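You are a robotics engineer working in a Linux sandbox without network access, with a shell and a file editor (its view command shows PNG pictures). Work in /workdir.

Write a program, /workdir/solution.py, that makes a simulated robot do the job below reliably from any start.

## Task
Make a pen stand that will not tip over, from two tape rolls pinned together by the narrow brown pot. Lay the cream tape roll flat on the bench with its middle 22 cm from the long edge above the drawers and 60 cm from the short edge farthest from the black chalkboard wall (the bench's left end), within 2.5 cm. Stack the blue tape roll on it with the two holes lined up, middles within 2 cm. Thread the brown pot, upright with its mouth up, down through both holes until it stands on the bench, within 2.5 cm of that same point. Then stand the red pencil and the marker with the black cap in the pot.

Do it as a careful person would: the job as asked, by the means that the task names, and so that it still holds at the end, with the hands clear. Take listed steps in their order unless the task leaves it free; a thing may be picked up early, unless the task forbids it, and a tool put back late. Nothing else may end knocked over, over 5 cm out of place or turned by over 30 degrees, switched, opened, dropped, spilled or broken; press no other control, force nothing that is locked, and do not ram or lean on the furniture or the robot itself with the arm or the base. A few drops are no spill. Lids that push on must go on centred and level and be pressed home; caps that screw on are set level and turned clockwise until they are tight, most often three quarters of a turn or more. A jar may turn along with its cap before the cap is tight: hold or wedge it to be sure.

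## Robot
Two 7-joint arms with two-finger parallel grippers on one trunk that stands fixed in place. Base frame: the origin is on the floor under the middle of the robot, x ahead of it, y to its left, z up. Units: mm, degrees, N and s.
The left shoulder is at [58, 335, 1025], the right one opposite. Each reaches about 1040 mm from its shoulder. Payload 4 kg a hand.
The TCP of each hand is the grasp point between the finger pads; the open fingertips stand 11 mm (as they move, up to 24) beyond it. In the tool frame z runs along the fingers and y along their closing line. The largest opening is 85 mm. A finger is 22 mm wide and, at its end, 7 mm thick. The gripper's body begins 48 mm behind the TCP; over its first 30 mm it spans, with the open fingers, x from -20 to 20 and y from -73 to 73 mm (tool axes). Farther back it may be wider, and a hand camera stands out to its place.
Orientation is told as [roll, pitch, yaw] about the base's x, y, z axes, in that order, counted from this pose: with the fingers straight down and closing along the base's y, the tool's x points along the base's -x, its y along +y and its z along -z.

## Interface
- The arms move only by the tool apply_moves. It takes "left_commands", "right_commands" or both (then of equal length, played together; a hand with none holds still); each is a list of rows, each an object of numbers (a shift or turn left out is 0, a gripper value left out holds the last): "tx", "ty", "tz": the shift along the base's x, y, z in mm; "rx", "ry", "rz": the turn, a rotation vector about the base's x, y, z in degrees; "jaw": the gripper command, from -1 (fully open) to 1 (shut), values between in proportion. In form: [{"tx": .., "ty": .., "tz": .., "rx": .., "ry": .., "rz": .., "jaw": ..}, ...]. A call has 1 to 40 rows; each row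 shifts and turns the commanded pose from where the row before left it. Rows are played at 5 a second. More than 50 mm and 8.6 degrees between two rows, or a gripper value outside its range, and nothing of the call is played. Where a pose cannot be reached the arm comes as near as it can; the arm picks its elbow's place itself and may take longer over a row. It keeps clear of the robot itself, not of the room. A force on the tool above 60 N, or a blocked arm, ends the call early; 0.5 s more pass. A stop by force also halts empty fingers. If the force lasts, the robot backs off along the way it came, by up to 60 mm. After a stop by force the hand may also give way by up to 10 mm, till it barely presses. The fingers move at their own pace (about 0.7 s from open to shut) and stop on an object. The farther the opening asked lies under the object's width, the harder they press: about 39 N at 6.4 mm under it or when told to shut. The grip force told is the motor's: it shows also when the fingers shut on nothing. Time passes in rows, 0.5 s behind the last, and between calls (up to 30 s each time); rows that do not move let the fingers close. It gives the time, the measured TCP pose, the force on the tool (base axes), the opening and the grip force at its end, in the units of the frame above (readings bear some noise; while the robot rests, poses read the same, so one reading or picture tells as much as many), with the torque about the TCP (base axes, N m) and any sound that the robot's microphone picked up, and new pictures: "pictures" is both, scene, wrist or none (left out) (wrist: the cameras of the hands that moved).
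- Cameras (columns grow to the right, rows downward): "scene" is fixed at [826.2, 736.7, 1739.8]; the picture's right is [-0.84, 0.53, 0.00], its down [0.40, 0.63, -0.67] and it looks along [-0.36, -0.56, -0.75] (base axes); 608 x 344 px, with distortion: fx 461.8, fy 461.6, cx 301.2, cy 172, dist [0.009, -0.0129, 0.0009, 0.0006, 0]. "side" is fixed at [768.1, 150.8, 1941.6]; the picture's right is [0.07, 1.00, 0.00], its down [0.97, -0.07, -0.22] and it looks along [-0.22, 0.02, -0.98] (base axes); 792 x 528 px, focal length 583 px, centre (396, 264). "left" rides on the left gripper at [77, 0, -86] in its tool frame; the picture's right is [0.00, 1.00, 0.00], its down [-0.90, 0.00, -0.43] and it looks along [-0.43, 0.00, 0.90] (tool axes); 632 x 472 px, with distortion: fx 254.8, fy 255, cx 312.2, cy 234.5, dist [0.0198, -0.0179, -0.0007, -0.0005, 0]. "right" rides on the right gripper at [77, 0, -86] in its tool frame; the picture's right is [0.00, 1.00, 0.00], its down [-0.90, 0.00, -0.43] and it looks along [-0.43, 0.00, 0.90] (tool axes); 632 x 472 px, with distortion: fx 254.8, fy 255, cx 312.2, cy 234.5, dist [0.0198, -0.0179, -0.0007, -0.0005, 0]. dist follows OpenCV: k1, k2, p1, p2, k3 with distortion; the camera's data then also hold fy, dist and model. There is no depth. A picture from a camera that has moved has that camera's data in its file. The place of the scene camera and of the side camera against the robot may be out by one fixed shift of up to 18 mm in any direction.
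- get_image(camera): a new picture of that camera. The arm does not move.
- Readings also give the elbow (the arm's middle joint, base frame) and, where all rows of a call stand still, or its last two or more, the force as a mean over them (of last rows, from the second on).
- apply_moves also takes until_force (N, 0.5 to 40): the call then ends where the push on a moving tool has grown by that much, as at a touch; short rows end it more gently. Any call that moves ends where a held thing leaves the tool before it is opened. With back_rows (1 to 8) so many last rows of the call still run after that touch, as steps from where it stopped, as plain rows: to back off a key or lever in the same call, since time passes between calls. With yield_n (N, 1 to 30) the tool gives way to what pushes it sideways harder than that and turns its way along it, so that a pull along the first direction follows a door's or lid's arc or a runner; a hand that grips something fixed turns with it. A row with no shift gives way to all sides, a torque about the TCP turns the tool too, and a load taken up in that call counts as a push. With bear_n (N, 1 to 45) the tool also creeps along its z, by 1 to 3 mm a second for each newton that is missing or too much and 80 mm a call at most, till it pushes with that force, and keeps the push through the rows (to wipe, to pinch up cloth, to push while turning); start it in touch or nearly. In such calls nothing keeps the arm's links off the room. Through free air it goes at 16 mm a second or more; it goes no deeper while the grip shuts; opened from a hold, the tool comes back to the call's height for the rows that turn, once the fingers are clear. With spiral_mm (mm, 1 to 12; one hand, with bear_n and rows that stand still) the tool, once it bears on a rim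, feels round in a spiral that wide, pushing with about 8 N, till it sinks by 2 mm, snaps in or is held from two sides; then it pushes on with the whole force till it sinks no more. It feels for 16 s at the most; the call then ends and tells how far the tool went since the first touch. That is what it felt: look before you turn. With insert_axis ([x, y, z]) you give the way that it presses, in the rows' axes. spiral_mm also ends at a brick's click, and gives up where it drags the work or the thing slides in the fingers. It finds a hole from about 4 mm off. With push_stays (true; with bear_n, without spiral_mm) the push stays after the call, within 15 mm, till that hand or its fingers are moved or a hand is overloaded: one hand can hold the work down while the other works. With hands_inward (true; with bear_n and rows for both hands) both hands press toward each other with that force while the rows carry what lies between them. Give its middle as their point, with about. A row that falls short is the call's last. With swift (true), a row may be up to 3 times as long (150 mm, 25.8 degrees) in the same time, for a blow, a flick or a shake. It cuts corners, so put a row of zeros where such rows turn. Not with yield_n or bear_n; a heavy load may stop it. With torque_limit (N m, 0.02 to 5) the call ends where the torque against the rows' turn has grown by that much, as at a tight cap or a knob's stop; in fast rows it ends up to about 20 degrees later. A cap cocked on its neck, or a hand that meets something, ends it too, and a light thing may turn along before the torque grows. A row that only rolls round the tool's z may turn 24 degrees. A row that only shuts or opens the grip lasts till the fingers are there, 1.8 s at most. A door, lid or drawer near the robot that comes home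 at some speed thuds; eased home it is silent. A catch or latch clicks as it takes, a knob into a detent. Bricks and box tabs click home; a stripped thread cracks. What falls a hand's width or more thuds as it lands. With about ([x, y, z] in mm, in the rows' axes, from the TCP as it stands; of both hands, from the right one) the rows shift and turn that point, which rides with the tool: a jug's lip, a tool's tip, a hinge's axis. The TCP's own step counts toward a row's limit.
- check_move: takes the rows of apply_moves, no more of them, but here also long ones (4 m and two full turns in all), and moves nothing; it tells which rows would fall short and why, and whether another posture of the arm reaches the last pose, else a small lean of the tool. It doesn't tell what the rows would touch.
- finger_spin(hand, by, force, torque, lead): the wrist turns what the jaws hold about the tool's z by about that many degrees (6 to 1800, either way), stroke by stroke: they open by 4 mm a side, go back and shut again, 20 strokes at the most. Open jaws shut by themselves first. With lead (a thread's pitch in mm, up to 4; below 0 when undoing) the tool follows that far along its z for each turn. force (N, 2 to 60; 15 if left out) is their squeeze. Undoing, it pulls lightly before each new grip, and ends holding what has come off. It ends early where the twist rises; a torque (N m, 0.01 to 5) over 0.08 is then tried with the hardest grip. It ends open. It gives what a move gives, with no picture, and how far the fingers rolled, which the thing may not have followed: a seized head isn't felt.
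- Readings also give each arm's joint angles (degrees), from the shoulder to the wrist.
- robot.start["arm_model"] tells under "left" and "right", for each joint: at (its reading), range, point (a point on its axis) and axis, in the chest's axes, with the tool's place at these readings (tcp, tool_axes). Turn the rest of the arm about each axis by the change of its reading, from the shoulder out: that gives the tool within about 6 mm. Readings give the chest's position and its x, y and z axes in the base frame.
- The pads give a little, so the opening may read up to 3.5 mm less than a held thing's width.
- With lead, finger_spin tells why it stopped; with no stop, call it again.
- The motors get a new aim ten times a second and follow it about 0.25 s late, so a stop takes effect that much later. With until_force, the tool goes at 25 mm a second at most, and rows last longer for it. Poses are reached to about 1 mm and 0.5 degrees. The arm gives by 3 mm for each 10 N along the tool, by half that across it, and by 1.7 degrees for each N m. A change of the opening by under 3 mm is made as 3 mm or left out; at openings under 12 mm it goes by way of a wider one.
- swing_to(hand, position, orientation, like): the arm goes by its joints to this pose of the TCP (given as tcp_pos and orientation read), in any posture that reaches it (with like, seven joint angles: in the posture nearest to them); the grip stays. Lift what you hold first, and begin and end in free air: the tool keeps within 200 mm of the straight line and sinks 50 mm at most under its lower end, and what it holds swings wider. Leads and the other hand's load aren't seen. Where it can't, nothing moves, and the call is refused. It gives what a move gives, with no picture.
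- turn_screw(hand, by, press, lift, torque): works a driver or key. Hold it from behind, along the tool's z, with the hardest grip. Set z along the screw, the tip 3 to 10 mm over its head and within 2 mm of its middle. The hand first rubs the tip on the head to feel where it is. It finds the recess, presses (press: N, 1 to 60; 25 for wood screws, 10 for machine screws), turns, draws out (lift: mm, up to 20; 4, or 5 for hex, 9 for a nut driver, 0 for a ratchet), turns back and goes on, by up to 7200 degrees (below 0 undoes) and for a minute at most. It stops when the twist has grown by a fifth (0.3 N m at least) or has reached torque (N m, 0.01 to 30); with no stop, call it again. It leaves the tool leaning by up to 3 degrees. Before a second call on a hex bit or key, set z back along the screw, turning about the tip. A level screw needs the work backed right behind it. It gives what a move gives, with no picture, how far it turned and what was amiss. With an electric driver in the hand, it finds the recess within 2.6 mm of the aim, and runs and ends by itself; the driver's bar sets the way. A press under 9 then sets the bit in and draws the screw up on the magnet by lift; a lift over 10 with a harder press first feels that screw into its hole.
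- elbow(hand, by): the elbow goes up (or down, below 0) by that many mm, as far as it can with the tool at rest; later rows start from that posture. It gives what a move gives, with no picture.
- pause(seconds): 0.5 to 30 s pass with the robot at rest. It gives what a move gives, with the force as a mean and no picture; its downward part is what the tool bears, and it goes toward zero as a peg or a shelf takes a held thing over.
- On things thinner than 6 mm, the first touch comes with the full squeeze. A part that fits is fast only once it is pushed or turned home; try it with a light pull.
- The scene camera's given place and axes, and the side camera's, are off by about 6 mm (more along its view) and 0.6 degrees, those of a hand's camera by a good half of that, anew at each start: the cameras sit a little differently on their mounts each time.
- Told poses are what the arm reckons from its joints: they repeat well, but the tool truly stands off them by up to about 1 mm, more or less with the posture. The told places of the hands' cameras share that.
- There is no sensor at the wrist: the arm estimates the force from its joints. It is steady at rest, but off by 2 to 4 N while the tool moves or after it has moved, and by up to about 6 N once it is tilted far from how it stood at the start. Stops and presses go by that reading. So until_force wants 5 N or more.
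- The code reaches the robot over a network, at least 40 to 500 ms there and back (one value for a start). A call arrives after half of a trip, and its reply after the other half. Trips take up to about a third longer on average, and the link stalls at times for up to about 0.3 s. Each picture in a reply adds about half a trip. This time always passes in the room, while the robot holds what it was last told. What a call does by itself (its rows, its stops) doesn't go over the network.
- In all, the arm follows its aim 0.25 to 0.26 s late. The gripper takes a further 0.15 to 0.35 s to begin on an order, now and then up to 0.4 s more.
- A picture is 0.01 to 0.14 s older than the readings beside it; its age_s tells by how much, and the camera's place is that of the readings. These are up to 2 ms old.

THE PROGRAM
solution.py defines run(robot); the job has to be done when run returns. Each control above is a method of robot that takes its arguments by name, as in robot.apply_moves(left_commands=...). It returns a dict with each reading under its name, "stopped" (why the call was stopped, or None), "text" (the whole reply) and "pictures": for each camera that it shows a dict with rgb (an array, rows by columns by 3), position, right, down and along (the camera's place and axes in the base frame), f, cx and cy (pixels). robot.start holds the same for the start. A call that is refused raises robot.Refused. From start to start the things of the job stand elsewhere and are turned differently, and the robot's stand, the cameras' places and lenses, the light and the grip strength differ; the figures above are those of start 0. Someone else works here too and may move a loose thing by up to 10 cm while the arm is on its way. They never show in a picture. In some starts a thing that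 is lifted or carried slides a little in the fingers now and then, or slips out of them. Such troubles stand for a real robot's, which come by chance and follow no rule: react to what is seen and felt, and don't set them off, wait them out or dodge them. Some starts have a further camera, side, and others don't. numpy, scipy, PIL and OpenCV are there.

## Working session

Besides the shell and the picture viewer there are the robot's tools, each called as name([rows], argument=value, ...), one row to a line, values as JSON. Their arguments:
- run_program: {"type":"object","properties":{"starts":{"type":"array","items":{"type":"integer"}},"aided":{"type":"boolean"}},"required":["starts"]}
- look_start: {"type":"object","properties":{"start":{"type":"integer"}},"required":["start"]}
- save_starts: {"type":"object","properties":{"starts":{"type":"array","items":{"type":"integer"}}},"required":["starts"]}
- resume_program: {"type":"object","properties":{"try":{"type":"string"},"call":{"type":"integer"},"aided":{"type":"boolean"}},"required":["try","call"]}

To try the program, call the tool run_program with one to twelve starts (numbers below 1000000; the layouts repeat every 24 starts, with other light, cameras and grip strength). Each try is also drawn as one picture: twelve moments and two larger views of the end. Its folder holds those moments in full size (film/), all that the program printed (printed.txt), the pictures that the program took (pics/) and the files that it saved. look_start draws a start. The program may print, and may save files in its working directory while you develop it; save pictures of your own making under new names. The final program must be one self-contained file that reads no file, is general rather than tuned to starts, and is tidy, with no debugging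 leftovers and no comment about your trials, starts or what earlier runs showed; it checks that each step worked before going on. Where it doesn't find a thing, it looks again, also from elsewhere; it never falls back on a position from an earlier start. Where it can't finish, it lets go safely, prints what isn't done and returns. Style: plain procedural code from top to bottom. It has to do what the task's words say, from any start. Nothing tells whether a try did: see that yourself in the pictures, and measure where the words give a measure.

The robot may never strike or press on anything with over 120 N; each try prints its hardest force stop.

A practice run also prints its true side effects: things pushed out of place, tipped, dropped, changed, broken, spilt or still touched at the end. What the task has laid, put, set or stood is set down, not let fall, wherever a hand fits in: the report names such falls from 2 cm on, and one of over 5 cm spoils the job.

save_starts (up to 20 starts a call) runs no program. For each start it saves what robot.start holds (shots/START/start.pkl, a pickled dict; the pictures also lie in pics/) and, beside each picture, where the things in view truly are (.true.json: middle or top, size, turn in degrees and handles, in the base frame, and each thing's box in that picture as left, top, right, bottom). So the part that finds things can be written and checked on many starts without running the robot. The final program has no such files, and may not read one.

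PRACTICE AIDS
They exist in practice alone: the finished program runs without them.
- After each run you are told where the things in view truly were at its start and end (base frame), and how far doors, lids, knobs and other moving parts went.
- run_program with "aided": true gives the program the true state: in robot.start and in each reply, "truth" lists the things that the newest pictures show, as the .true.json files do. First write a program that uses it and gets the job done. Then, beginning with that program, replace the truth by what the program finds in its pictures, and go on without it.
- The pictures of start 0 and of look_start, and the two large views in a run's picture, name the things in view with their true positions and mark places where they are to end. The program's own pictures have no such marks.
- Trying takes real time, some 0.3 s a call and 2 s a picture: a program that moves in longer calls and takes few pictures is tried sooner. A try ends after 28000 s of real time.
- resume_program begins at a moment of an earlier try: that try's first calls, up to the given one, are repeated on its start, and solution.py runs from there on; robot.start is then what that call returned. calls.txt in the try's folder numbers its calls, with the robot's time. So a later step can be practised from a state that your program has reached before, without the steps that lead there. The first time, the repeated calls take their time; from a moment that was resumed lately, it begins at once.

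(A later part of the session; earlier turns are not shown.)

```bash
cd /workdir && wc -l dev/main.py && sed -n 1,420p dev/main.py
```

```text
1099 dev/main.py
"""Build a pen stand from two tape rolls and a pot, then stand a pencil and a marker in it.

The robot looks with both hand cameras, does the first step that is not yet done, and looks again.
Every thing of the job is a cylinder; its pose is a pair (centre, axis) in the base frame.
Lengths are in mm, angles in degrees, forces in N.
"""
from itertools import product
from types import SimpleNamespace

import cv2
import numpy as np
from scipy import ndimage, optimize
from scipy.spatial.transform import Rotation

# The job
FROM_FRONT_EDGE, FROM_LEFT_END = 220.0, 600.0
CREAM, BLUE, POT, PENCIL, MARKER = "cream roll", "blue roll", "brown pot", "red pencil", "marker"
STEPS = (CREAM, BLUE, POT, PENCIL, MARKER)
ROLLS, PENS = (CREAM, BLUE), (PENCIL, MARKER)
MAX_ROUNDS, MAX_SETBACKS = 32, 18

# The things; an axis points from the foot to the pot's mouth or the marker's cap
RADIUS = {CREAM: 56.0, BLUE: 56.0, POT: 30.0, PENCIL: 4.0, MARKER: 8.5}
FOOT_RADIUS = {**RADIUS, POT: 25.3}
LENGTH = {CREAM: 25.0, BLUE: 25.0, POT: 100.0, PENCIL: 172.0, MARKER: 138.0}
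COLOURED_LENGTH = {**LENGTH, PENCIL: 136.0}
HOLE_RADIUS, TAPE_INNER_RADIUS = 38.0, 41.0
POT_FLOOR, POT_FLOOR_RADIUS = 4.0, 22.5
CAP, CAP_LENGTH = "marker's cap", 45.0
GRIP_WIDTH = {CREAM: 19.0, BLUE: 19.0, POT: 57.0, PENCIL: 7.5, MARKER: 16.0}

# The robot
HANDS = ("left", "right")
SIDE = {"left": 1, "right": -1}
OTHER = {"left": "right", "right": "left"}
SHOULDER_AHEAD, SHOULDER_ASIDE = 58.0, 335.0
UPPER_ARM, FOREARM, WRIST_TO_TCP = 421.0, 314.0, 309.5
FULL_OPENING = 85.0
EASY_POSTURE = [0.0, -10.0, 0.0, 100.0, 0.0, 55.0, 0.0]

# Places to look from, as (ahead, outward, up) from the shoulder and the tool's tilt; the first is the rest pose
LOOKOUTS = ((430, 0, 165, 35), (490, -110, 150, 22), (560, -60, 190, 50), (400, 130, 200, 35))

# Distances from a grasp at which the hand stops to look, and heights above its seat at which a load does
FAR_OFF, NEAR_BY = 110.0, 50.0
HOVER = {CREAM: 20.0, BLUE: 20.0, POT: 68.0, PENCIL: 118.0, MARKER: 114.0}

# Outline match above which a thing counts as seen; at 1.4 times as much, no other place is searched
SEEN = {CREAM: 0.3, BLUE: 0.4, POT: 0.33, PENCIL: 0.33, MARKER: 0.33}

UP = np.array([0.0, 0.0, 1.0])
GRID = 4.0
GRID_X, GRID_Y = np.arange(240.0, 1240.0, GRID), np.arange(-800.0, 800.0, GRID)


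class Setback(Exception):
    """A step did not work out: the robot lets go safely, looks again and tries anew."""


# ---------------------------------------------------------------- geometry

def unit(v):
    return v / np.maximum(np.linalg.norm(v, axis=-1, keepdims=True), 1e-9)


def level(heading):
    """The horizontal unit vector with this heading."""
    return np.array([np.cos(np.radians(heading)), np.sin(np.radians(heading)), 0.0])


def bearing(v):
    return np.degrees(np.arctan2(v[..., 1], v[..., 0]))


def wrap(angle):
    return (angle + 180.0) % 360.0 - 180.0


def apart(a, b):
    """Horizontal distance."""
    return np.linalg.norm((a - b)[..., :2], axis=-1)


def angle_between(a, b):
    return np.degrees(np.arccos(np.clip(a @ b, -1.0, 1.0)))


def turn_between(a, b):
    """The angle between two sets of axes."""
    return np.degrees(np.arccos(np.clip((np.sum(a * b) - 1) / 2, -1.0, 1.0)))


def ramp(x, low, high):
    return np.clip((x - low) / (high - low), 0.0, 1.0)


def turn_onto(a, b):
    """The smallest rotation that takes direction a to direction b."""
    return Rotation.from_rotvec(unit(np.cross(a, b)) * np.radians(angle_between(a, b))).as_matrix()


def plane(xs, ys, height):
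    return np.stack(np.meshgrid(xs, ys, [height], indexing="ij"), -1)[:, :, 0]


def frame(heading, tilt, bank=0.0):
    """Tool axes as columns: fingers down, camera toward the heading, then banked and tilted up that way."""
    euler = np.stack([heading, bank + 0 * tilt, -tilt], -1)
    return Rotation.from_euler("ZXY", euler, degrees=True).as_matrix() * [1, -1, -1]


def attitude(turn):
    """Heading, tilt and bank of tool axes."""
    heading, bank, pitch = Rotation.from_matrix(turn * [1, -1, -1]).as_euler("ZXY", degrees=True)
    return heading, -pitch, bank


def tool_pose(cell, hand):
    turn = Rotation.from_euler("xyz", cell.now[hand + "_orientation"], degrees=True).as_matrix()
    return np.array(cell.now[hand + "_tcp_pos"], float), turn * [-1, 1, -1]


def jaw_width(cell, hand):
    return float(np.clip(cell.now[hand + "_gripper_width"], 0.0, FULL_OPENING))


def fingertip(opening):
    """How far the fingertips stand beyond the TCP."""
    return np.sqrt(57.0 ** 2 - (opening / 2 - 6.3) ** 2) - 33.0


def hand_parts(opening):
    """Corners of blocks that enclose fingers, palm, wrist, plug and camera, in the tool frame."""
    def section(xs, ys, z):
        return [(x, y, z) for x in xs for y in ys]

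    half, tip = opening / 2, fingertip(opening)
    parts = []
    for s in (1, -1):
        parts.append(section((-11, 11), (s * half, s * (half + 7)), tip)
                     + section((-11, 11), (s * half, s * (half + 12)), tip - 38))
        parts.append(section((-14, 14), (s * (half - 3), s * (half + 24)), tip - 42)
                     + section((-20, 20), (s * 3, s * 73), -75))
    parts.append(section((-20, 20), (-35, 35), -48) + section((-38, 38), (-42, 42), -78))
    parts.append(section((-38, 38), (-42, 42), -78) + section((-47, 47), (-47, 47), -WRIST_TO_TCP))
    parts.append(section((-68, -35), (-22, 22), -98) + section((-68, -35), (-22, 22), -140))
    parts.append(section((55, 100), (-24, 24), -78) + section((35, 100), (-45, 45), -200))
    return np.array(parts, float)


def hand_points(opening):
    """Points that fill the hand, in the tool frame."""
    clouds = []
    for block in hand_parts(opening).reshape(-1, 2, 2, 2, 3):
        for direction in range(3):
            a, b = np.split(block, 2, direction)
            shares = np.linspace(0, 1, int(np.linalg.norm(b - a, axis=-1).max() / 12) + 2)
            block = np.concatenate([a + share * (b - a) for share in shares], direction)
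        clouds.append(block.reshape(-1, 3))
    return np.vstack(clouds)


def surface(name, pose, spacing=3.0, closed=False):
    """Points that cover a thing; closed covers its holes as well."""
    centre, axis = pose
    half, hole = LENGTH[name] / 2, HOLE_RADIUS if name in ROLLS and not closed else 0.0
    corners = np.array([(hole, -half), (FOOT_RADIUS[name], -half), (RADIUS[name], half), (hole, half)])
    corners = corners[:3] if name == POT and not closed else corners
    profile = np.vstack([np.linspace(a, b, int(np.linalg.norm(b - a) / spacing) + 2)
                         for a, b in zip(corners, corners[1:])])
    ring = np.array([level(a) for a in np.linspace(0, 360, int(2 * np.pi * RADIUS[name] / spacing) + 4)])
    ring = ring @ turn_onto(UP, axis).T
    return (centre + profile[:, 1, None, None] * axis + profile[:, 0, None, None] * ring).reshape(-1, 3)


def stands(pose):
    return abs(pose[1][2]) > 0.7


def off_footprint(name, pose, points):
    """Horizontal distance of points from the ground that a thing covers, negative inside it."""
    centre, axis = pose
    spine = centre + np.linspace(-0.5, 0.5, 40)[:, None] * LENGTH[name] * axis
    return apart(points[..., None, :], spine).min(-1) - RADIUS[name]


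# ---------------------------------------------------------------- pictures

def project(view, points):
    """Pixel coordinates of points; those behind the camera fall far outside the picture."""
    local = (points - view["eye"]) @ view["axes"]
    depth = np.maximum(local[..., 2], 1.0)
    x, y = np.clip(local[..., 0] / depth, -9, 9), np.clip(local[..., 1] / depth, -9, 9)
    k1, k2, p1, p2 = view["dist"][:4]
    r2 = np.minimum(x * x + y * y, 2.6)
    gain = 1 + k1 * r2 + k2 * r2 * r2
    u = x * gain + 2 * p1 * x * y + p2 * (r2 + 2 * x * x)
    v = y * gain + 2 * p2 * x * y + p1 * (r2 + 2 * y * y)
    return np.stack([view["cx"] + view["f"] * u, view["cy"] + view["fy"] * v], -1) - 0.5


def sample(image, pixels):
    """Image values at a two-dimensional array of pixels, NaN outside the image."""
    return cv2.remap(image, pixels.astype(np.float32), None, cv2.INTER_LINEAR,
                     borderMode=cv2.BORDER_CONSTANT, borderValue=(np.nan,) * 3)


def mean_seen(layers):
    """Mean over views that leaves out what a view does not see; NaN where none does."""
    count = np.isfinite(layers).sum(0)
    return np.where(count > 0, np.nansum(layers, 0) / np.maximum(count, 1), np.nan)


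def mount_error(cell, camera, view):
    """The shift of a hand camera, along its own axes, that puts the fingers where they are seen."""
    position, turn = tool_pose(cell, camera)
    half, tip = jaw_width(cell, camera) / 2, fingertip(jaw_width(cell, camera)) - 2.0
    points, normals = [], []
    for s in (1, -1):
        corners = np.array([(11, s * (half + 7), tip - 14), (11, s * (half + 7), tip), (11, s * half, tip),
                            (-11, s * half, tip), (-11, s * half, tip - 28)])
        for a, b in zip(corners, corners[1:]):
            edge = position + np.linspace(a, b, 12)[2:-2] @ turn.T
            along = unit(np.diff(project(view, edge[[0, -1]]), axis=0)[0])
            points += list(edge)
            normals += [1.5 * s * np.array([-along[1], along[0]])] * len(edge)
    warmth = cv2.GaussianBlur(1.5 * view["rgb"][..., 0] - view["rgb"][..., 2], (0, 0), 1.0)
    best = np.zeros(3)
    for step, count in ((1.0, 12), (0.2, 5)):
        shifts = best + step * np.array(list(product(range(-count, count + 1), repeat=3)))
        pixels = project(view, np.array(points) - (shifts @ view["axes"].T)[:, None])
        contrast = sample(warmth, pixels + normals) - sample(warmth, pixels - normals)
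        best = shifts[np.argmax(np.nansum(np.sign(contrast) * np.sqrt(np.abs(contrast)), 1))]
    return best


def skewed(view, skew):
    """The view with its camera turned about the TCP by a rotation vector in the camera's own axes."""
    turn = Rotation.from_rotvec(np.radians(view["axes"] @ skew)).as_matrix()
    return {**view, "axes": turn @ view["axes"], "eye": view["tcp"] + turn @ (view["eye"] - view["tcp"])}


def make_view(cell, camera, picture):
    """A picture with its corrected camera and its colours relative to the wood, NaN on the hands."""
    axes = np.column_stack([picture[key] for key in ("right", "down", "along")])
    view = {"axes": axes, "eye": np.array(picture["position"], float), "f": picture["f"],
            "fy": picture.get("fy", picture["f"]), "cx": picture["cx"], "cy": picture["cy"],
            "dist": picture.get("dist", np.zeros(5)), "rgb": picture["rgb"].astype(np.float32),
            "camera": camera, "tcp": tool_pose(cell, camera)[0]}
    if camera not in cell.mount:
        cell.mount[camera] = mount_error(cell, camera, view)
    view["eye"] += axes @ cell.mount[camera]
    view = skewed(view, cell.skew[camera])

    hidden = np.zeros(view["rgb"].shape[:2], np.uint8)
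    for hand in HANDS:
        position, turn = tool_pose(cell, hand)
        for corners in position + hand_parts(jaw_width(cell, hand))[:5 if hand == camera else None] @ turn.T:
            if ((corners - view["eye"]) @ axes[:, 2]).min() > 5:
                cv2.fillConvexPoly(hidden, cv2.convexHull(project(view, corners).astype(np.int32)), 1)

    logs = np.log(cv2.GaussianBlur(view["rgb"], (0, 0), 0.7) + 4)
    colour = np.dstack([logs[..., 0] - logs[..., 1], logs[..., 2] - logs[..., 1], logs.mean(2)])
    colour[cv2.dilate(hidden, np.ones((5, 5), np.uint8)) > 0] = np.nan
    around_goal = cell.goal + plane(np.arange(-190, 280, 8), np.arange(-450, 450, 8), 0)
    wood = sample(colour, project(view, around_goal)).reshape(-1, 3)
    wood = wood[wood[:, 0] - wood[:, 1] > 0.15]
    view["colour"] = colour - (np.median(wood, 0) if len(wood) > 50 else np.nanmedian(colour, (0, 1)))
    return view


def look(cell, *hands):
    return [make_view(cell, hand, cell.robot.get_image(camera=hand)["pictures"][hand]) for hand in hands]


def likeness(view, name):
    """Per pixel, from 0 to 1, how well the colour suits a thing."""
    if name not in view:
        red, blue, light = np.moveaxis(view["colour"], 2, 0)
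        cool = blue - red
        if name == CREAM:
            value = (0.65 * ramp(cool, 0.06, 0.26) + 0.35 * ramp(light, 0.0, 0.4)) * ramp(cool, 0.85, 0.65)
        elif name == BLUE:
            value = ramp(cool, 0.4, 0.95)
        elif name == POT:
            value = 0.75 * ramp(red, 0.06, 0.24) + 0.25 * ramp(light, -0.3, -1.3) * ramp(cool, 0.7, 0.4)
        elif name == PENCIL:
            value = ramp(red + blue, 0.1, 0.45) * ramp(cool, 0.85, 0.65)
        elif name == MARKER:
            value = ramp(cool, 0.12, 0.38) * ramp(cool, 0.9, 0.7)
        else:
            black = ramp(light, -0.5, -1.2) * ramp(red, 0.2, 0.08) * ramp(cool, 0.9, 0.7)
            value = np.maximum(black, likeness(view, MARKER))
        view[name] = np.ascontiguousarray(value, np.float32)
    return view[name]


def depth_image(cell, view, without=None):
    """Per pixel, the distance to the nearest of the things that are known; their dim insides count as hidden."""
    depth = np.full(view["rgb"].shape[:2], 5000, np.float32)
    for name, pose in cell.pose.items():
        if name != without:
            points = surface(name, pose, 2.0, closed=True)
            pixels = np.rint(project(view, points)).astype(int)
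            inside = ((pixels >= 0) & (pixels < depth.shape[::-1])).all(1)
            distance = np.linalg.norm(points[inside] - view["eye"], axis=1).astype(np.float32)
            np.minimum.at(depth, (pixels[inside, 1], pixels[inside, 0]), distance)
    return cv2.erode(depth, np.ones((4, 4), np.uint8))


# ---------------------------------------------------------------- the bench

def bench_edge(cell, views, outward, offsets, spans):
    """The first straight edge, going outward, at which the wood darkens or ends: its normal and its distance."""
    normals, strengths = [level(outward + skew) for skew in np.arange(-8.0, 8.5, 0.5)], []
    for normal in normals:
        points = cell.goal + offsets[:, None, None] * normal + spans[:, None] * np.cross(UP, normal)
        red, blue, light = np.moveaxis(mean_seen([sample(v["colour"], project(v, points)) for v in views]), 2, 0)
        wood = light - 2 * np.abs(blue - red)
        drop = np.sort(np.nan_to_num(np.minimum(wood[:-6], wood[1:-5]) - np.maximum(wood[5:-1], wood[6:])), axis=1)
        strengths.append(np.clip(drop[:, len(spans) // 3:len(spans) * 2 // 3], 0, 0.6).mean(1))
    profile = np.max(strengths, 0)
    if profile.max() < 0.06:
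        raise Setback("an edge of the bench is not to be seen")
    first = np.argmax(profile > 0.6 * profile.max())
    peak = first + np.argmax(profile[first:first + 8])
    normal = normals[np.argmax(np.array(strengths)[:, peak])]
    return normal, cell.goal @ normal + offsets[peak + 3]


def measure_edges(cell, views):
    """Find the bench's front edge and its left end, and from them the stand's place."""
    front = bench_edge(cell, views, 180, np.arange(60.0, 380.0, 2.0), np.arange(-450.0, 450.0, 6.0))
    left = bench_edge(cell, views, 90, np.arange(400.0, 800.0, 2.0), np.arange(-160.0, 300.0, 4.0))
    cell.edges = (front, left)
    cell.goal[:2] = np.linalg.solve([front[0][:2], left[0][:2]],
                                    [front[1] - FROM_FRONT_EDGE, left[1] - FROM_LEFT_END])


def on_bench(cell, points):
    return np.all([points @ normal < distance for normal, distance in cell.edges], 0)


def map_clutter(cell, views):
    """Heights above the bench up to which the views show something that is neither wood nor part of the job."""
    strange = []
    for view in views:
        value = ramp(np.abs(view["colour"][..., :2]).sum(2), 0.15, 0.3)
        value[cv2.erode(depth_image(cell, view), np.ones((5, 5), np.uint8)) < 4000] = np.nan
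        strange.append(np.ascontiguousarray(value, np.float32))
    solid = on_bench(cell, plane(GRID_X, GRID_Y, 0))
    cell.clutter = np.zeros(solid.shape)
    for height in range(12, 121, 12):
        points = plane(GRID_X, GRID_Y, cell.goal[2] + height)
        solid &= mean_seen([sample(s, project(view, points)) for view, s in zip(views, strange)]) > 0.7
        cell.clutter[ndimage.binary_opening(solid, np.ones((3, 3)))] = height + 6


def height_map(cell, without=None):
    """Heights above the bench of the things that are known."""
    heights = np.zeros((len(GRID_X), len(GRID_Y)))
    for name, pose in cell.pose.items():
        if name != without:
            points = surface(name, pose)
            np.maximum.at(heights, grid_index(points), points[:, 2] - cell.goal[2])
    return heights


def grid_index(points):
    return tuple(np.clip(np.rint((points[..., k] - ticks[0]) / GRID).astype(int), 0, len(ticks) - 1)
                 for k, ticks in enumerate((GRID_X, GRID_Y)))


def widened(heights, margin):
    size = 2 * round(margin / GRID) + 1
    return cv2.dilate(heights, cv2.getStructuringElement(cv2.MORPH_ELLIPSE, (size, size)))


def headroom(cell, heights, points):
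    """How far the lowest of the points stays above a height map."""
    return (points[..., 2] - cell.goal[2] - heights[grid_index(points)]).min(-1)


def free_spot(cell, hand, room, without=None):
    """A bare place on the bench, within easy reach of a hand and away from the stand's place."""
    ground = plane(GRID_X, GRID_Y, cell.goal[2])
    bare = (height_map(cell, without) + cell.clutter == 0) & on_bench(cell, ground) & (apart(ground, cell.goal) > 75)
    space = GRID * ndimage.distance_transform_edt(bare)
    handy = cell.goal + [-90, 230 * SIDE[hand], 0]
    return ground.reshape(-1, 3)[np.argmax(np.minimum(space, room) - 0.15 * apart(ground, handy))]


# ---------------------------------------------------------------- finding things

def outline_contrast(view, depth, name, centres, axes, margin):
    """For many poses: the summed contrast across the outline, the length of it that is seen, and its whole length."""
    half = COLOURED_LENGTH[name] / 2
    sight = view["eye"] - centres
    along = (sight * axes).sum(1, keepdims=True)
    facing, across = np.where(along < 0, -1.0, 1.0), sight - along * axes
    tangent = np.arccos(np.minimum(1.0, RADIUS[name] / np.linalg.norm(across, axis=1, keepdims=True)))
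    e1 = unit(across)[:, None]
    e2 = np.cross(axes[:, None], e1)
    arc = np.linspace(0, 1, 5 if name in PENS else 24)
    line = np.linspace(-1, 1, 36 if name in PENS else 12)[1:-1]
    sweep = np.where(np.abs(along) > half, 2 * np.pi, 0.0) - 2 * tangent
    angle = np.hstack([tangent * (2 * arc - 1), tangent + 0 * line, tangent + sweep * arc, 0 * line - tangent])
    height = facing * np.concatenate([0 * arc - 1, line, 0 * arc + 1, -line])
    radius = np.interp(height, [-1, 1], [FOOT_RADIUS[name], RADIUS[name]])

    def loop(angles, r, h):
        spoke = np.cos(angles)[..., None] * e1 + np.sin(angles)[..., None] * e2
        return centres[:, None] + h[..., None] * axes[:, None] + np.asarray(r)[..., None] * spoke

    loops = [(loop(angle, np.maximum(radius - margin, 0.3 * radius), height * (half - margin)),
              loop(angle, radius + margin, height * (half + margin)))]
    if name in ROLLS:
        circle = np.linspace(0, 2 * np.pi, 36, endpoint=False)
        loops.append([loop(circle, TAPE_INNER_RADIUS + s * margin, facing * half) for s in (1, -1)])
    sums = np.zeros((3, len(centres)))
```

```bash
cd /workdir && sed -n 420,800p dev/main.py
```

```text
    sums = np.zeros((3, len(centres)))
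    for inside, outside in loops:
        pixels = project(view, inside), project(view, outside)
        step = np.subtract(*(sample(likeness(view, name), side) for side in pixels))
        if name == MARKER:
            on_cap = height * half > half - CAP_LENGTH
            step[on_cap] = np.subtract(*(sample(likeness(view, CAP), side) for side in pixels))[on_cap]
        middle = (pixels[0] + pixels[1]) / 2
        step[sample(depth, middle) < np.linalg.norm(inside - view["eye"], axis=2) - 6] = np.nan
        if name in PENS:
            # Unlike the edge of something larger, a pen stands out on both of its sides
            step -= 0.25 * np.nan_to_num(np.abs(step - np.roll(step[:, ::-1], len(arc), 1)))
        length = np.minimum(np.linalg.norm(np.roll(middle, 1, 1) - np.roll(middle, -1, 1), axis=2) / 2, 40)
        sums += [np.nansum(step * length, 1), (np.isfinite(step) * length).sum(1), length.sum(1)]
    return sums


def fit(cell, views, name, pose, spread, basis=np.eye(3), pivot=None):
    """The pose near a guess whose outline suits the views best, by the cross-entropy method.

    spread holds the likely shifts along the columns of basis and turns about them; zeros lock them.
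    Returns the match, near 1 for a clear outline and near 0 for none, and the pose.
    """
    centre, axis = pose
    pivot = centre if pivot is None else pivot
    spread = np.array(spread, float)
    free = spread > 0
    depths = [depth_image(cell, view, name) for view in views]

    def poses(offsets):
        moves = np.zeros((len(offsets), 6))
        moves[:, free] = offsets * spread[free]
        turns = Rotation.from_rotvec(np.radians(moves[:, 3:] @ basis.T))
        return pivot + turns.apply(centre - pivot) + moves[:, :3] @ basis.T, turns.apply(axis)

    def match(offsets, margin):
        contrast, seen, whole = np.moveaxis(
            [outline_contrast(v, depth, name, *poses(offsets), margin) for v, depth in zip(views, depths)], 1, 0)
        return contrast.sum(0) / (seen.sum(0) + 0.16 * whole.min(0) + 1)

    mean, covariance = np.zeros(free.sum()), np.eye(free.sum())
    for margin in (6, 6, 5, 4, 3, 2.5, 2.5, 2.5, 2.5):
        offsets = cell.random.multivariate_normal(mean, covariance, 60 * free.sum())
        best = offsets[np.argsort(match(offsets, margin) - 0.004 * (offsets ** 2).sum(1))[-5 * free.sum():]]
        mean, covariance = best.mean(0), 1.3 * np.cov(best.T) + 0.08 * covariance
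    centres, axes = poses(mean[None])
    return match(mean[None], 2.5)[0], (centres[0], axes[0])


def fit_resting(cell, views, name, pose):
    """Fit a thing that may have slid and turned, but has kept its height and its lean."""
    return fit(cell, views, name, pose, (8, 8, 0, 0, 0, 0 if pose[1][2] == 1 else 4))


def fit_in_pot(cell, views, name, pose):
    """Fit a pen of which little more than the part above the pot's rim shows."""
    return fit(cell, views, name, pose, (8, 8, 4, 6, 6, 0), pivot=pose[0] + 30 * pose[1])


def lying_pot_near(cell, views, centre):
    """The likeliest pose of a lying pot, of which the views laid flat give only a rough place."""
    ticks = range(-40, 41, 8)
    trials = [(centre + (x, y, 0), level(heading)) for x, y, heading in product(ticks, ticks, range(0, 180, 15))]
    contrast = sum(outline_contrast(view, depth_image(cell, view), POT, *np.swapaxes(trials, 0, 1), 7)[0]
                   for view in views)
    return trials[np.argmax(contrast)]


def resting_guesses(cell, views, name, support, allowed=True):
    """The few allowed places where the views, laid flat, look most like a thing resting at this height."""
    ticks = np.arange(-24, 25) * GRID
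    patch = plane(ticks, ticks, 0)
    shapes = []
    if name not in PENS:
        radius = apart(patch, 0)
        disc = (radius < RADIUS[name]) & (radius >= (TAPE_INNER_RADIUS if name in ROLLS else 0))
        shapes.append((LENGTH[name], LENGTH[name] / 2, {None: disc}))
    if name not in ROLLS:
        radius = (RADIUS[name] + FOOT_RADIUS[name]) / 2
        bars = {h: (np.abs(patch @ level(h)) < COLOURED_LENGTH[name] / 2) & (np.abs(patch @ level(h + 90)) < radius)
                for h in range(0, 180, 15 if name == POT else 4)}
        shapes.append((radius, radius, bars))
    guesses = []
    for face_height, centre_height, masks in shapes:
        points = plane(GRID_X, GRID_Y, support + face_height)
        flat = np.nan_to_num(mean_seen([sample(likeness(v, name), project(v, points)) for v in views]))
        responses = []
        for mask in masks.values():
            rim = ndimage.binary_dilation(mask, iterations=3) & ~mask
            responses.append(cv2.filter2D(flat.astype(np.float32), -1, mask / mask.sum() - rim / rim.sum()))
        strength = np.max(responses, 0) * allowed
        for _ in range(3):
            peak = np.unravel_index(np.argmax(strength), strength.shape)
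            heading = list(masks)[np.argmax([response[peak] for response in responses])]
            centre = points[peak] + (centre_height - face_height) * UP
            if heading is None:
                guesses.append((centre, UP))
            elif name == POT:
                guesses.append(lying_pot_near(cell, views, centre))
            else:
                guesses += [(centre, sign * level(heading)) for sign in ((1, -1) if name == MARKER else (1,))]
            strength[apart(points, centre) < 45] = 0
    return guesses


def right_way_round(cell, views, name, pose):
    """Make an axis point up, to the wide end of a lying pot, or to the dark cap of a lying marker."""
    centre, axis = pose
    if stands(pose):
        return centre, axis * np.sign(axis[2])
    if name == POT:
        as_is, reverse = (sum(fit_resting(cell, [v], name, (centre, s * axis))[0] for v in views) for s in (1, -1))
        return centre, -axis if reverse > as_is else axis
    if name == MARKER:
        ends = centre + np.outer((1, -1), np.arange(36, 62, 2))[..., None] * axis
        light = mean_seen(np.hstack([sample(v["colour"], project(v, ends))[..., 2] for v in views]).T)
        return centre, -axis if light[0] > light[1] else axis
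    return pose


def best_of(fits):
    return max(fits, key=lambda found: found[0], default=(0.0, None))


def locate(cell, views, name):
    """Find a thing: first where it was last seen, then all over the bench and on top of the other things."""
    known, score, pose = cell.pose.pop(name, None), 0.0, None
    if name in PENS and POT in cell.pose and (known is None or stands(known)):
        floor = cell.pose[POT][0] - (LENGTH[POT] / 2 - POT_FLOOR) * UP
        leans = [UP] + [unit(UP + 0.25 * level(heading)) for heading in range(0, 360, 60)]
        guesses = [(floor + lean * LENGTH[name] / 2, lean) for lean in leans] + ([known] if known else [])
        score, pose = best_of(fit_in_pot(cell, views, name, guess) for guess in guesses)
    elif known:
        score, pose = fit_resting(cell, views, name, known)

    others, ground = height_map(cell), plane(GRID_X, GRID_Y, 0)
    for support in (0, 25, 50):
        allowed = on_bench(cell, ground) & ((widened(others, 50) > support - 5) | (apart(ground, cell.goal) < 30))
        if score < 1.4 * SEEN[name] or support == 0 and known is None:
            guesses = resting_guesses(cell, views, name, cell.goal[2] + support, allowed)
            fits = [fit_resting(cell, views, name, guess) for guess in guesses]
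            # The farther a find lies from the work place, the more it has to convince
            found = best_of((s - 0.2 * ramp(apart(p[0], cell.goal), 300, 550), p) for s, p in fits)
            if found[0] > score + 0.05:
                score, pose = found

    # Only what meets another thing can lie askew
    if pose and others[grid_index(surface(name, pose))].max() > 0:
        askew = fit(cell, views, name, pose, (8, 8, 9, 9, 9, 4))
        if askew[0] > score + 0.12 and surface(name, askew[1])[:, 2].min() > cell.goal[2] - 8:
            score, pose = askew
    if score > SEEN[name]:
        cell.pose[name] = right_way_round(cell, views, name, pose)
    return score


def locate_all(cell, views, names):
    """Find things. The blue roll hides the cream one when it lies on it, and shows that by its height."""
    for name in sorted(names, key=lambda name: name != BLUE):
        blue = cell.pose.get(BLUE)
        if name == CREAM and blue and blue[0][2] > cell.goal[2] + LENGTH[CREAM] + 5 and blue[1][2] > 0.98:
            if CREAM not in cell.pose or apart(blue[0], cell.pose[CREAM][0]) > RADIUS[CREAM]:
                cell.pose[CREAM] = np.array([*blue[0][:2], cell.goal[2] + LENGTH[CREAM] / 2]), UP
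        else:
            locate(cell, views, name)


def bench_height(cell, views):
    """The height of the bench, to within a few mm, from the blue roll that lies on it."""
    score, pose = best_of(fit(cell, views, BLUE, resting_guesses(cell, views, BLUE, height)[0], (8, 8, 14, 0, 0, 0))
                          for height in cell.goal[2] + np.arange(-90, 91, 30))
    if score < SEEN[BLUE]:
        raise Setback(f"the {BLUE} is not to be seen")
    return pose[0][2] - LENGTH[BLUE] / 2


def align_cameras(cell, views):
    """Find the slight turns of the two cameras with which all views agree on the rolls and the pot."""
    names = [name for name in (CREAM, BLUE, POT) if name in cell.pose]
    fits = [(view, k, *fit_resting(cell, [view], name, cell.pose[name]))
            for view in views for k, name in enumerate(names)]
    sightings = [(view, k, pose[0]) for view, k, score, pose in fits if score > 1.2 * SEEN[names[k]]]

    def misfit(unknowns):
        skews, shifts = dict(zip(HANDS, unknowns[:6].reshape(2, 3))), unknowns[6:].reshape(-1, 2)
        pixels = [project(skewed(view, skews[view["camera"]]), cell.pose[names[k]][0] + [*shifts[k], 0])
                  - project(view, seen) for view, k, seen in sightings]
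        return np.concatenate([1.5 * unknowns[:6], *pixels])

    best = optimize.least_squares(misfit, np.zeros(6 + 2 * len(names)), loss="soft_l1").x
    skews = dict(zip(HANDS, best[:6].reshape(2, 3)))
    cell.skew = {hand: cell.skew[hand] + skews[hand] for hand in HANDS}
    return [skewed(view, skews[view["camera"]]) for view in views]


# ---------------------------------------------------------------- moving the arms

def radial(cell, hand, point):
    """The heading from a shoulder to a point."""
    return bearing(point - cell.shoulder[hand])


def jaw(opening):
    return float(1 - 2 * opening / FULL_OPENING)


def play(cell, hand, rows, **options):
    """Play rows with one hand and check its load; tells whether the rows ended early."""
    for first in range(0, len(rows), 40):
        cell.now = cell.robot.apply_moves(**{hand + "_commands": rows[first:first + 40]}, **options)
        if cell.load and abs(jaw_width(cell, cell.load.hand) - GRIP_WIDTH[cell.load.name]) > 5.5:
            name, cell.load = cell.load.name, None
            cell.pose.pop(name, None)
            raise Setback(f"the {name} is not between the fingers")
        if cell.now["stopped"]:
            return True
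    return False


def set_jaws(cell, hand, opening):
    play(cell, hand, [{"jaw": jaw(opening)}])


def follow(cell, hand, path, step, opening=None, **options):
    """Lead a hand through waypoints (x, y, z, heading, tilt, bank), of which the first is its present pose."""
    change = np.diff(path, axis=0)
    effort = np.maximum(np.linalg.norm(change[:, :3], axis=1) / step, np.linalg.norm(change[:, 3:], axis=1) / 6.5)
    marks = np.concatenate([[0], np.cumsum(effort + 1e-6)])
    ticks = np.linspace(0, marks[-1], int(marks[-1]) + 2)
    stops = np.column_stack([np.interp(ticks, marks, column) for column in path.T])
    turns = frame(*stops[:, 3:].T)
    spins = np.degrees(Rotation.from_matrix(turns[1:] @ turns[:-1].transpose(0, 2, 1)).as_rotvec())
    rows = [dict(zip(("tx", "ty", "tz", "rx", "ry", "rz"), row))
            for row in np.hstack([np.diff(stops[:, :3], axis=0), spins]).tolist()]
    if opening is not None:
        rows[len(rows) * 2 // 3]["jaw"] = jaw(opening)
    return play(cell, hand, rows, **options)


def slide(cell, hand, position, turn=None, step=20.0, **options):
    """Move a hand along a straight line; tells whether it was stopped on the way."""
    start, start_turn = tool_pose(cell, hand)
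    before = np.array(attitude(start_turn))
    after = before if turn is None else before + wrap(attitude(turn) - before)
    return follow(cell, hand, np.array([[*start, *before], [*position, *after]]), step, **options)


def miss(cell, hand, position, turn):
    """How far a hand is off a pose, counting a degree like 2 mm."""
    at, axes = tool_pose(cell, hand)
    return np.linalg.norm(at - position) + 2 * turn_between(axes, turn)


def strain(cell, hand, position, turn):
    """What a tool pose costs the arm: nothing when it is at ease, infinitely much when it can't get there."""
    to_wrist = position - WRIST_TO_TCP * turn[:, 2] - cell.shoulder[hand]
    stretch, along = np.linalg.norm(to_wrist), unit(to_wrist)
    if not 255 < stretch < 724 or turn[2, 2] > 0.2 or abs(turn[2, 1]) > 0.55:
        return np.inf
    cos = (stretch ** 2 + FOREARM ** 2 - UPPER_ARM ** 2) / (2 * stretch * FOREARM)
    forearm = cos * along - np.sqrt(1 - cos ** 2) * unit(UP - along[2] * along)
    heading, tilt, _ = attitude(turn)
    swing = abs(wrap(heading - radial(cell, hand, position)))
    if angle_between(forearm, turn[:, 2]) > 112 or swing > 150:
        return np.inf
    return 40 * ramp(stretch, 670, 724) + swing * (0.1 + 0.5 * ramp(tilt, 10, 40))


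def route(cell, hand, position, turn, opening, detour):
    """Waypoints that lead a hand and its load over the things on the way, bowed toward the shoulder by a detour."""
    start, start_turn = tool_pose(cell, hand)
    before, after = np.array(attitude(start_turn)), np.array(attitude(turn))
    share = np.linspace(0, 1, 61)[:, None]
    positions = start + share * (position - start)
    positions -= detour * np.sin(np.pi * share) * unit((positions - cell.shoulder[hand]) * [1, 1, 0])
    radials = radial(cell, hand, positions)

    # Headings count from the arm's plane, so that the wrist never winds through its end stop
    wound = -SIDE[hand] * cell.now[hand + "_joint angles"][6]
    wound = wound if abs(wound) > 100 else 0.0
    before[0], after[0] = wound + wrap(before[0] - radials[0] - wound), wrap(after[0] - radials[-1])
    # The hand swings out of that plane while it points down the most, far from where the wrist is straight
    first = np.clip(before[1] / (before[1] - after[1] + 1e-6), 0.01, 0.99)
    tilting = first * ramp(share, 0, 0.6 * first) + (1 - first) * ramp(share, 0.4 + 0.6 * first, 1)
    swinging = ramp(share, 0.4 * first, 0.6 + 0.4 * first)
    attitudes = before + np.hstack([swinging, tilting, swinging]) * (after - before) + radials[:, None] * [1, 0, 0]

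    load = cell.load if cell.load and cell.load.hand == hand else None
    points, clearance = hand_points(max(jaw_width(cell, hand), opening or 0)), 15.0
    if load:
        # A load that is turned far may swing in the fingers
        points = np.vstack([points, surface(load.name, load.pose, 6.0)])
        clearance += 25 * ramp(turn_between(start_turn, turn), 60, 160)
    heights = widened(np.maximum(height_map(cell, load and load.name), np.minimum(cell.clutter, 45)), 16)
    swept = positions[:, None] + points @ frame(*attitudes.T).transpose(0, 2, 1)
    needed = np.maximum(0, clearance - headroom(cell, heights, swept))
    lift = (needed - 400 * np.abs(share - share.T)).max(1)
    path = np.hstack([positions, attitudes])
    return np.vstack([path[0], path + lift[:, None] * [0, 0, 1, 0, 0, 0], path[-1]])


def travel(cell, hand, position, turn, opening=None):
    """Move a hand to a pose by the straightest route that stays within the arm's reach."""
    path = min((route(cell, hand, position, turn, opening, detour) for detour in (0, 70, 140, 210)),
               key=lambda way: sum(np.isinf(strain(cell, hand, row[:3], frame(*row[3:]))) for row in way[4:-4:2]))
    if follow(cell, hand, path, 25.0 if cell.load else 40.0, opening):
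        raise Setback(f"the {hand} arm was stopped on its way")
    if 3 < miss(cell, hand, position, turn) < 40:
        slide(cell, hand, position, turn)
    if miss(cell, hand, position, turn) > 12:
        raise Setback(f"the {hand} hand did not get where it should")


def go_to_lookout(cell, hand, lookout):
    ahead, outward, up, tilt = lookout
    position = cell.shoulder[hand] + [ahead, SIDE[hand] * outward, up]
    turn = frame(radial(cell, hand, position), tilt)
    if miss(cell, hand, position, turn) > 6 or jaw_width(cell, hand) < 80:
        travel(cell, hand, position, turn, FULL_OPENING)
    if np.abs(np.array(cell.now[hand + "_joint angles"])[[2, 4]]).max() > 30:
        cell.now = cell.robot.swing_to(hand=hand, position=cell.now[hand + "_tcp_pos"],
                                       orientation=cell.now[hand + "_orientation"], like=EASY_POSTURE)


def look_from(cell, lookout):
    """Views of the bench from both hands; the lower hand moves first."""
    for hand in sorted(HANDS, key=lambda h: tool_pose(cell, h)[0][2]):
        go_to_lookout(cell, hand, lookout)
    return look(cell, *HANDS)


def feel_for_support(cell, hand, position, depth):
    """Lower a hand through a position till it bears; gives the height above that position, or None."""
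    stopped = (slide(cell, hand, position + 8 * UP, step=10.0, until_force=8)
               or slide(cell, hand, position - depth * UP, step=2.5, until_force=6))
    return tool_pose(cell, hand)[0][2] - position[2] if stopped else None


def rise(cell, hand, height, opening=None):
    start, turn = tool_pose(cell, hand)
    follow(cell, hand, np.array([[*(start + h * UP), *attitude(turn)] for h in (0, height)]), 15.0, opening)


# ---------------------------------------------------------------- choosing how to hold a thing

def obstacles(cell, without):
    """Height maps, each with the cost of reaching into it."""
    things = height_map(cell, without)
    return [(things, np.inf), (widened(things, 4), 60), (widened(things, 10), 25), (widened(things, 18), 10),
            (widened(cell.clutter, 4), 50)]


def crowding(cell, maps, points):
    return sum(cost for heights, cost in maps if headroom(cell, heights, points) < 0)


def grips(name):
    """Ways to hold a thing, each with a cost.

    A grip is the angle between the fingers and the thing's downward axis, the place of the TCP
    (toward the fingers' side of approach, across, along the axis), and the opening.
    """
    if name in ROLLS:
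        for angle, side in product((10, 20, 30, 40, 50), (1, -1)):
            sin, cos = np.sin(np.radians(angle)), np.cos(np.radians(angle))
            yield 0.4 * angle, angle, (-14 * sin, 47 * side, 24 * cos + 11 * sin - 8.5), 46.0
    elif name == POT:
        for angle in (30, 40, 50, 60, 70, 80, 110, 125, 140):
            along = 35 if angle < 90 else -20
            yield 0.2 * angle, angle, (-3, 0, along), FULL_OPENING
            yield 0.2 * angle + 30, angle, (-10, 0, along), 72.0
    else:
        opening, along = 2 * RADIUS[name] + 24, LENGTH[name] / 2 - (25 if name == PENCIL else 16)
        for angle in (90, 105, 120):
            sin, cos = np.sin(np.radians(angle)), np.cos(np.radians(angle))
            yield angle - 90, angle, (RADIUS[name] - 1.5 - fingertip(opening) * sin + 11 * cos, 0, along), opening


def choose_grasp(cell, name):
    """The least costly grasp, unlike those that failed at this place; it is direct if the thing can be stood up in it."""
    centre, axis = cell.pose[name]
```

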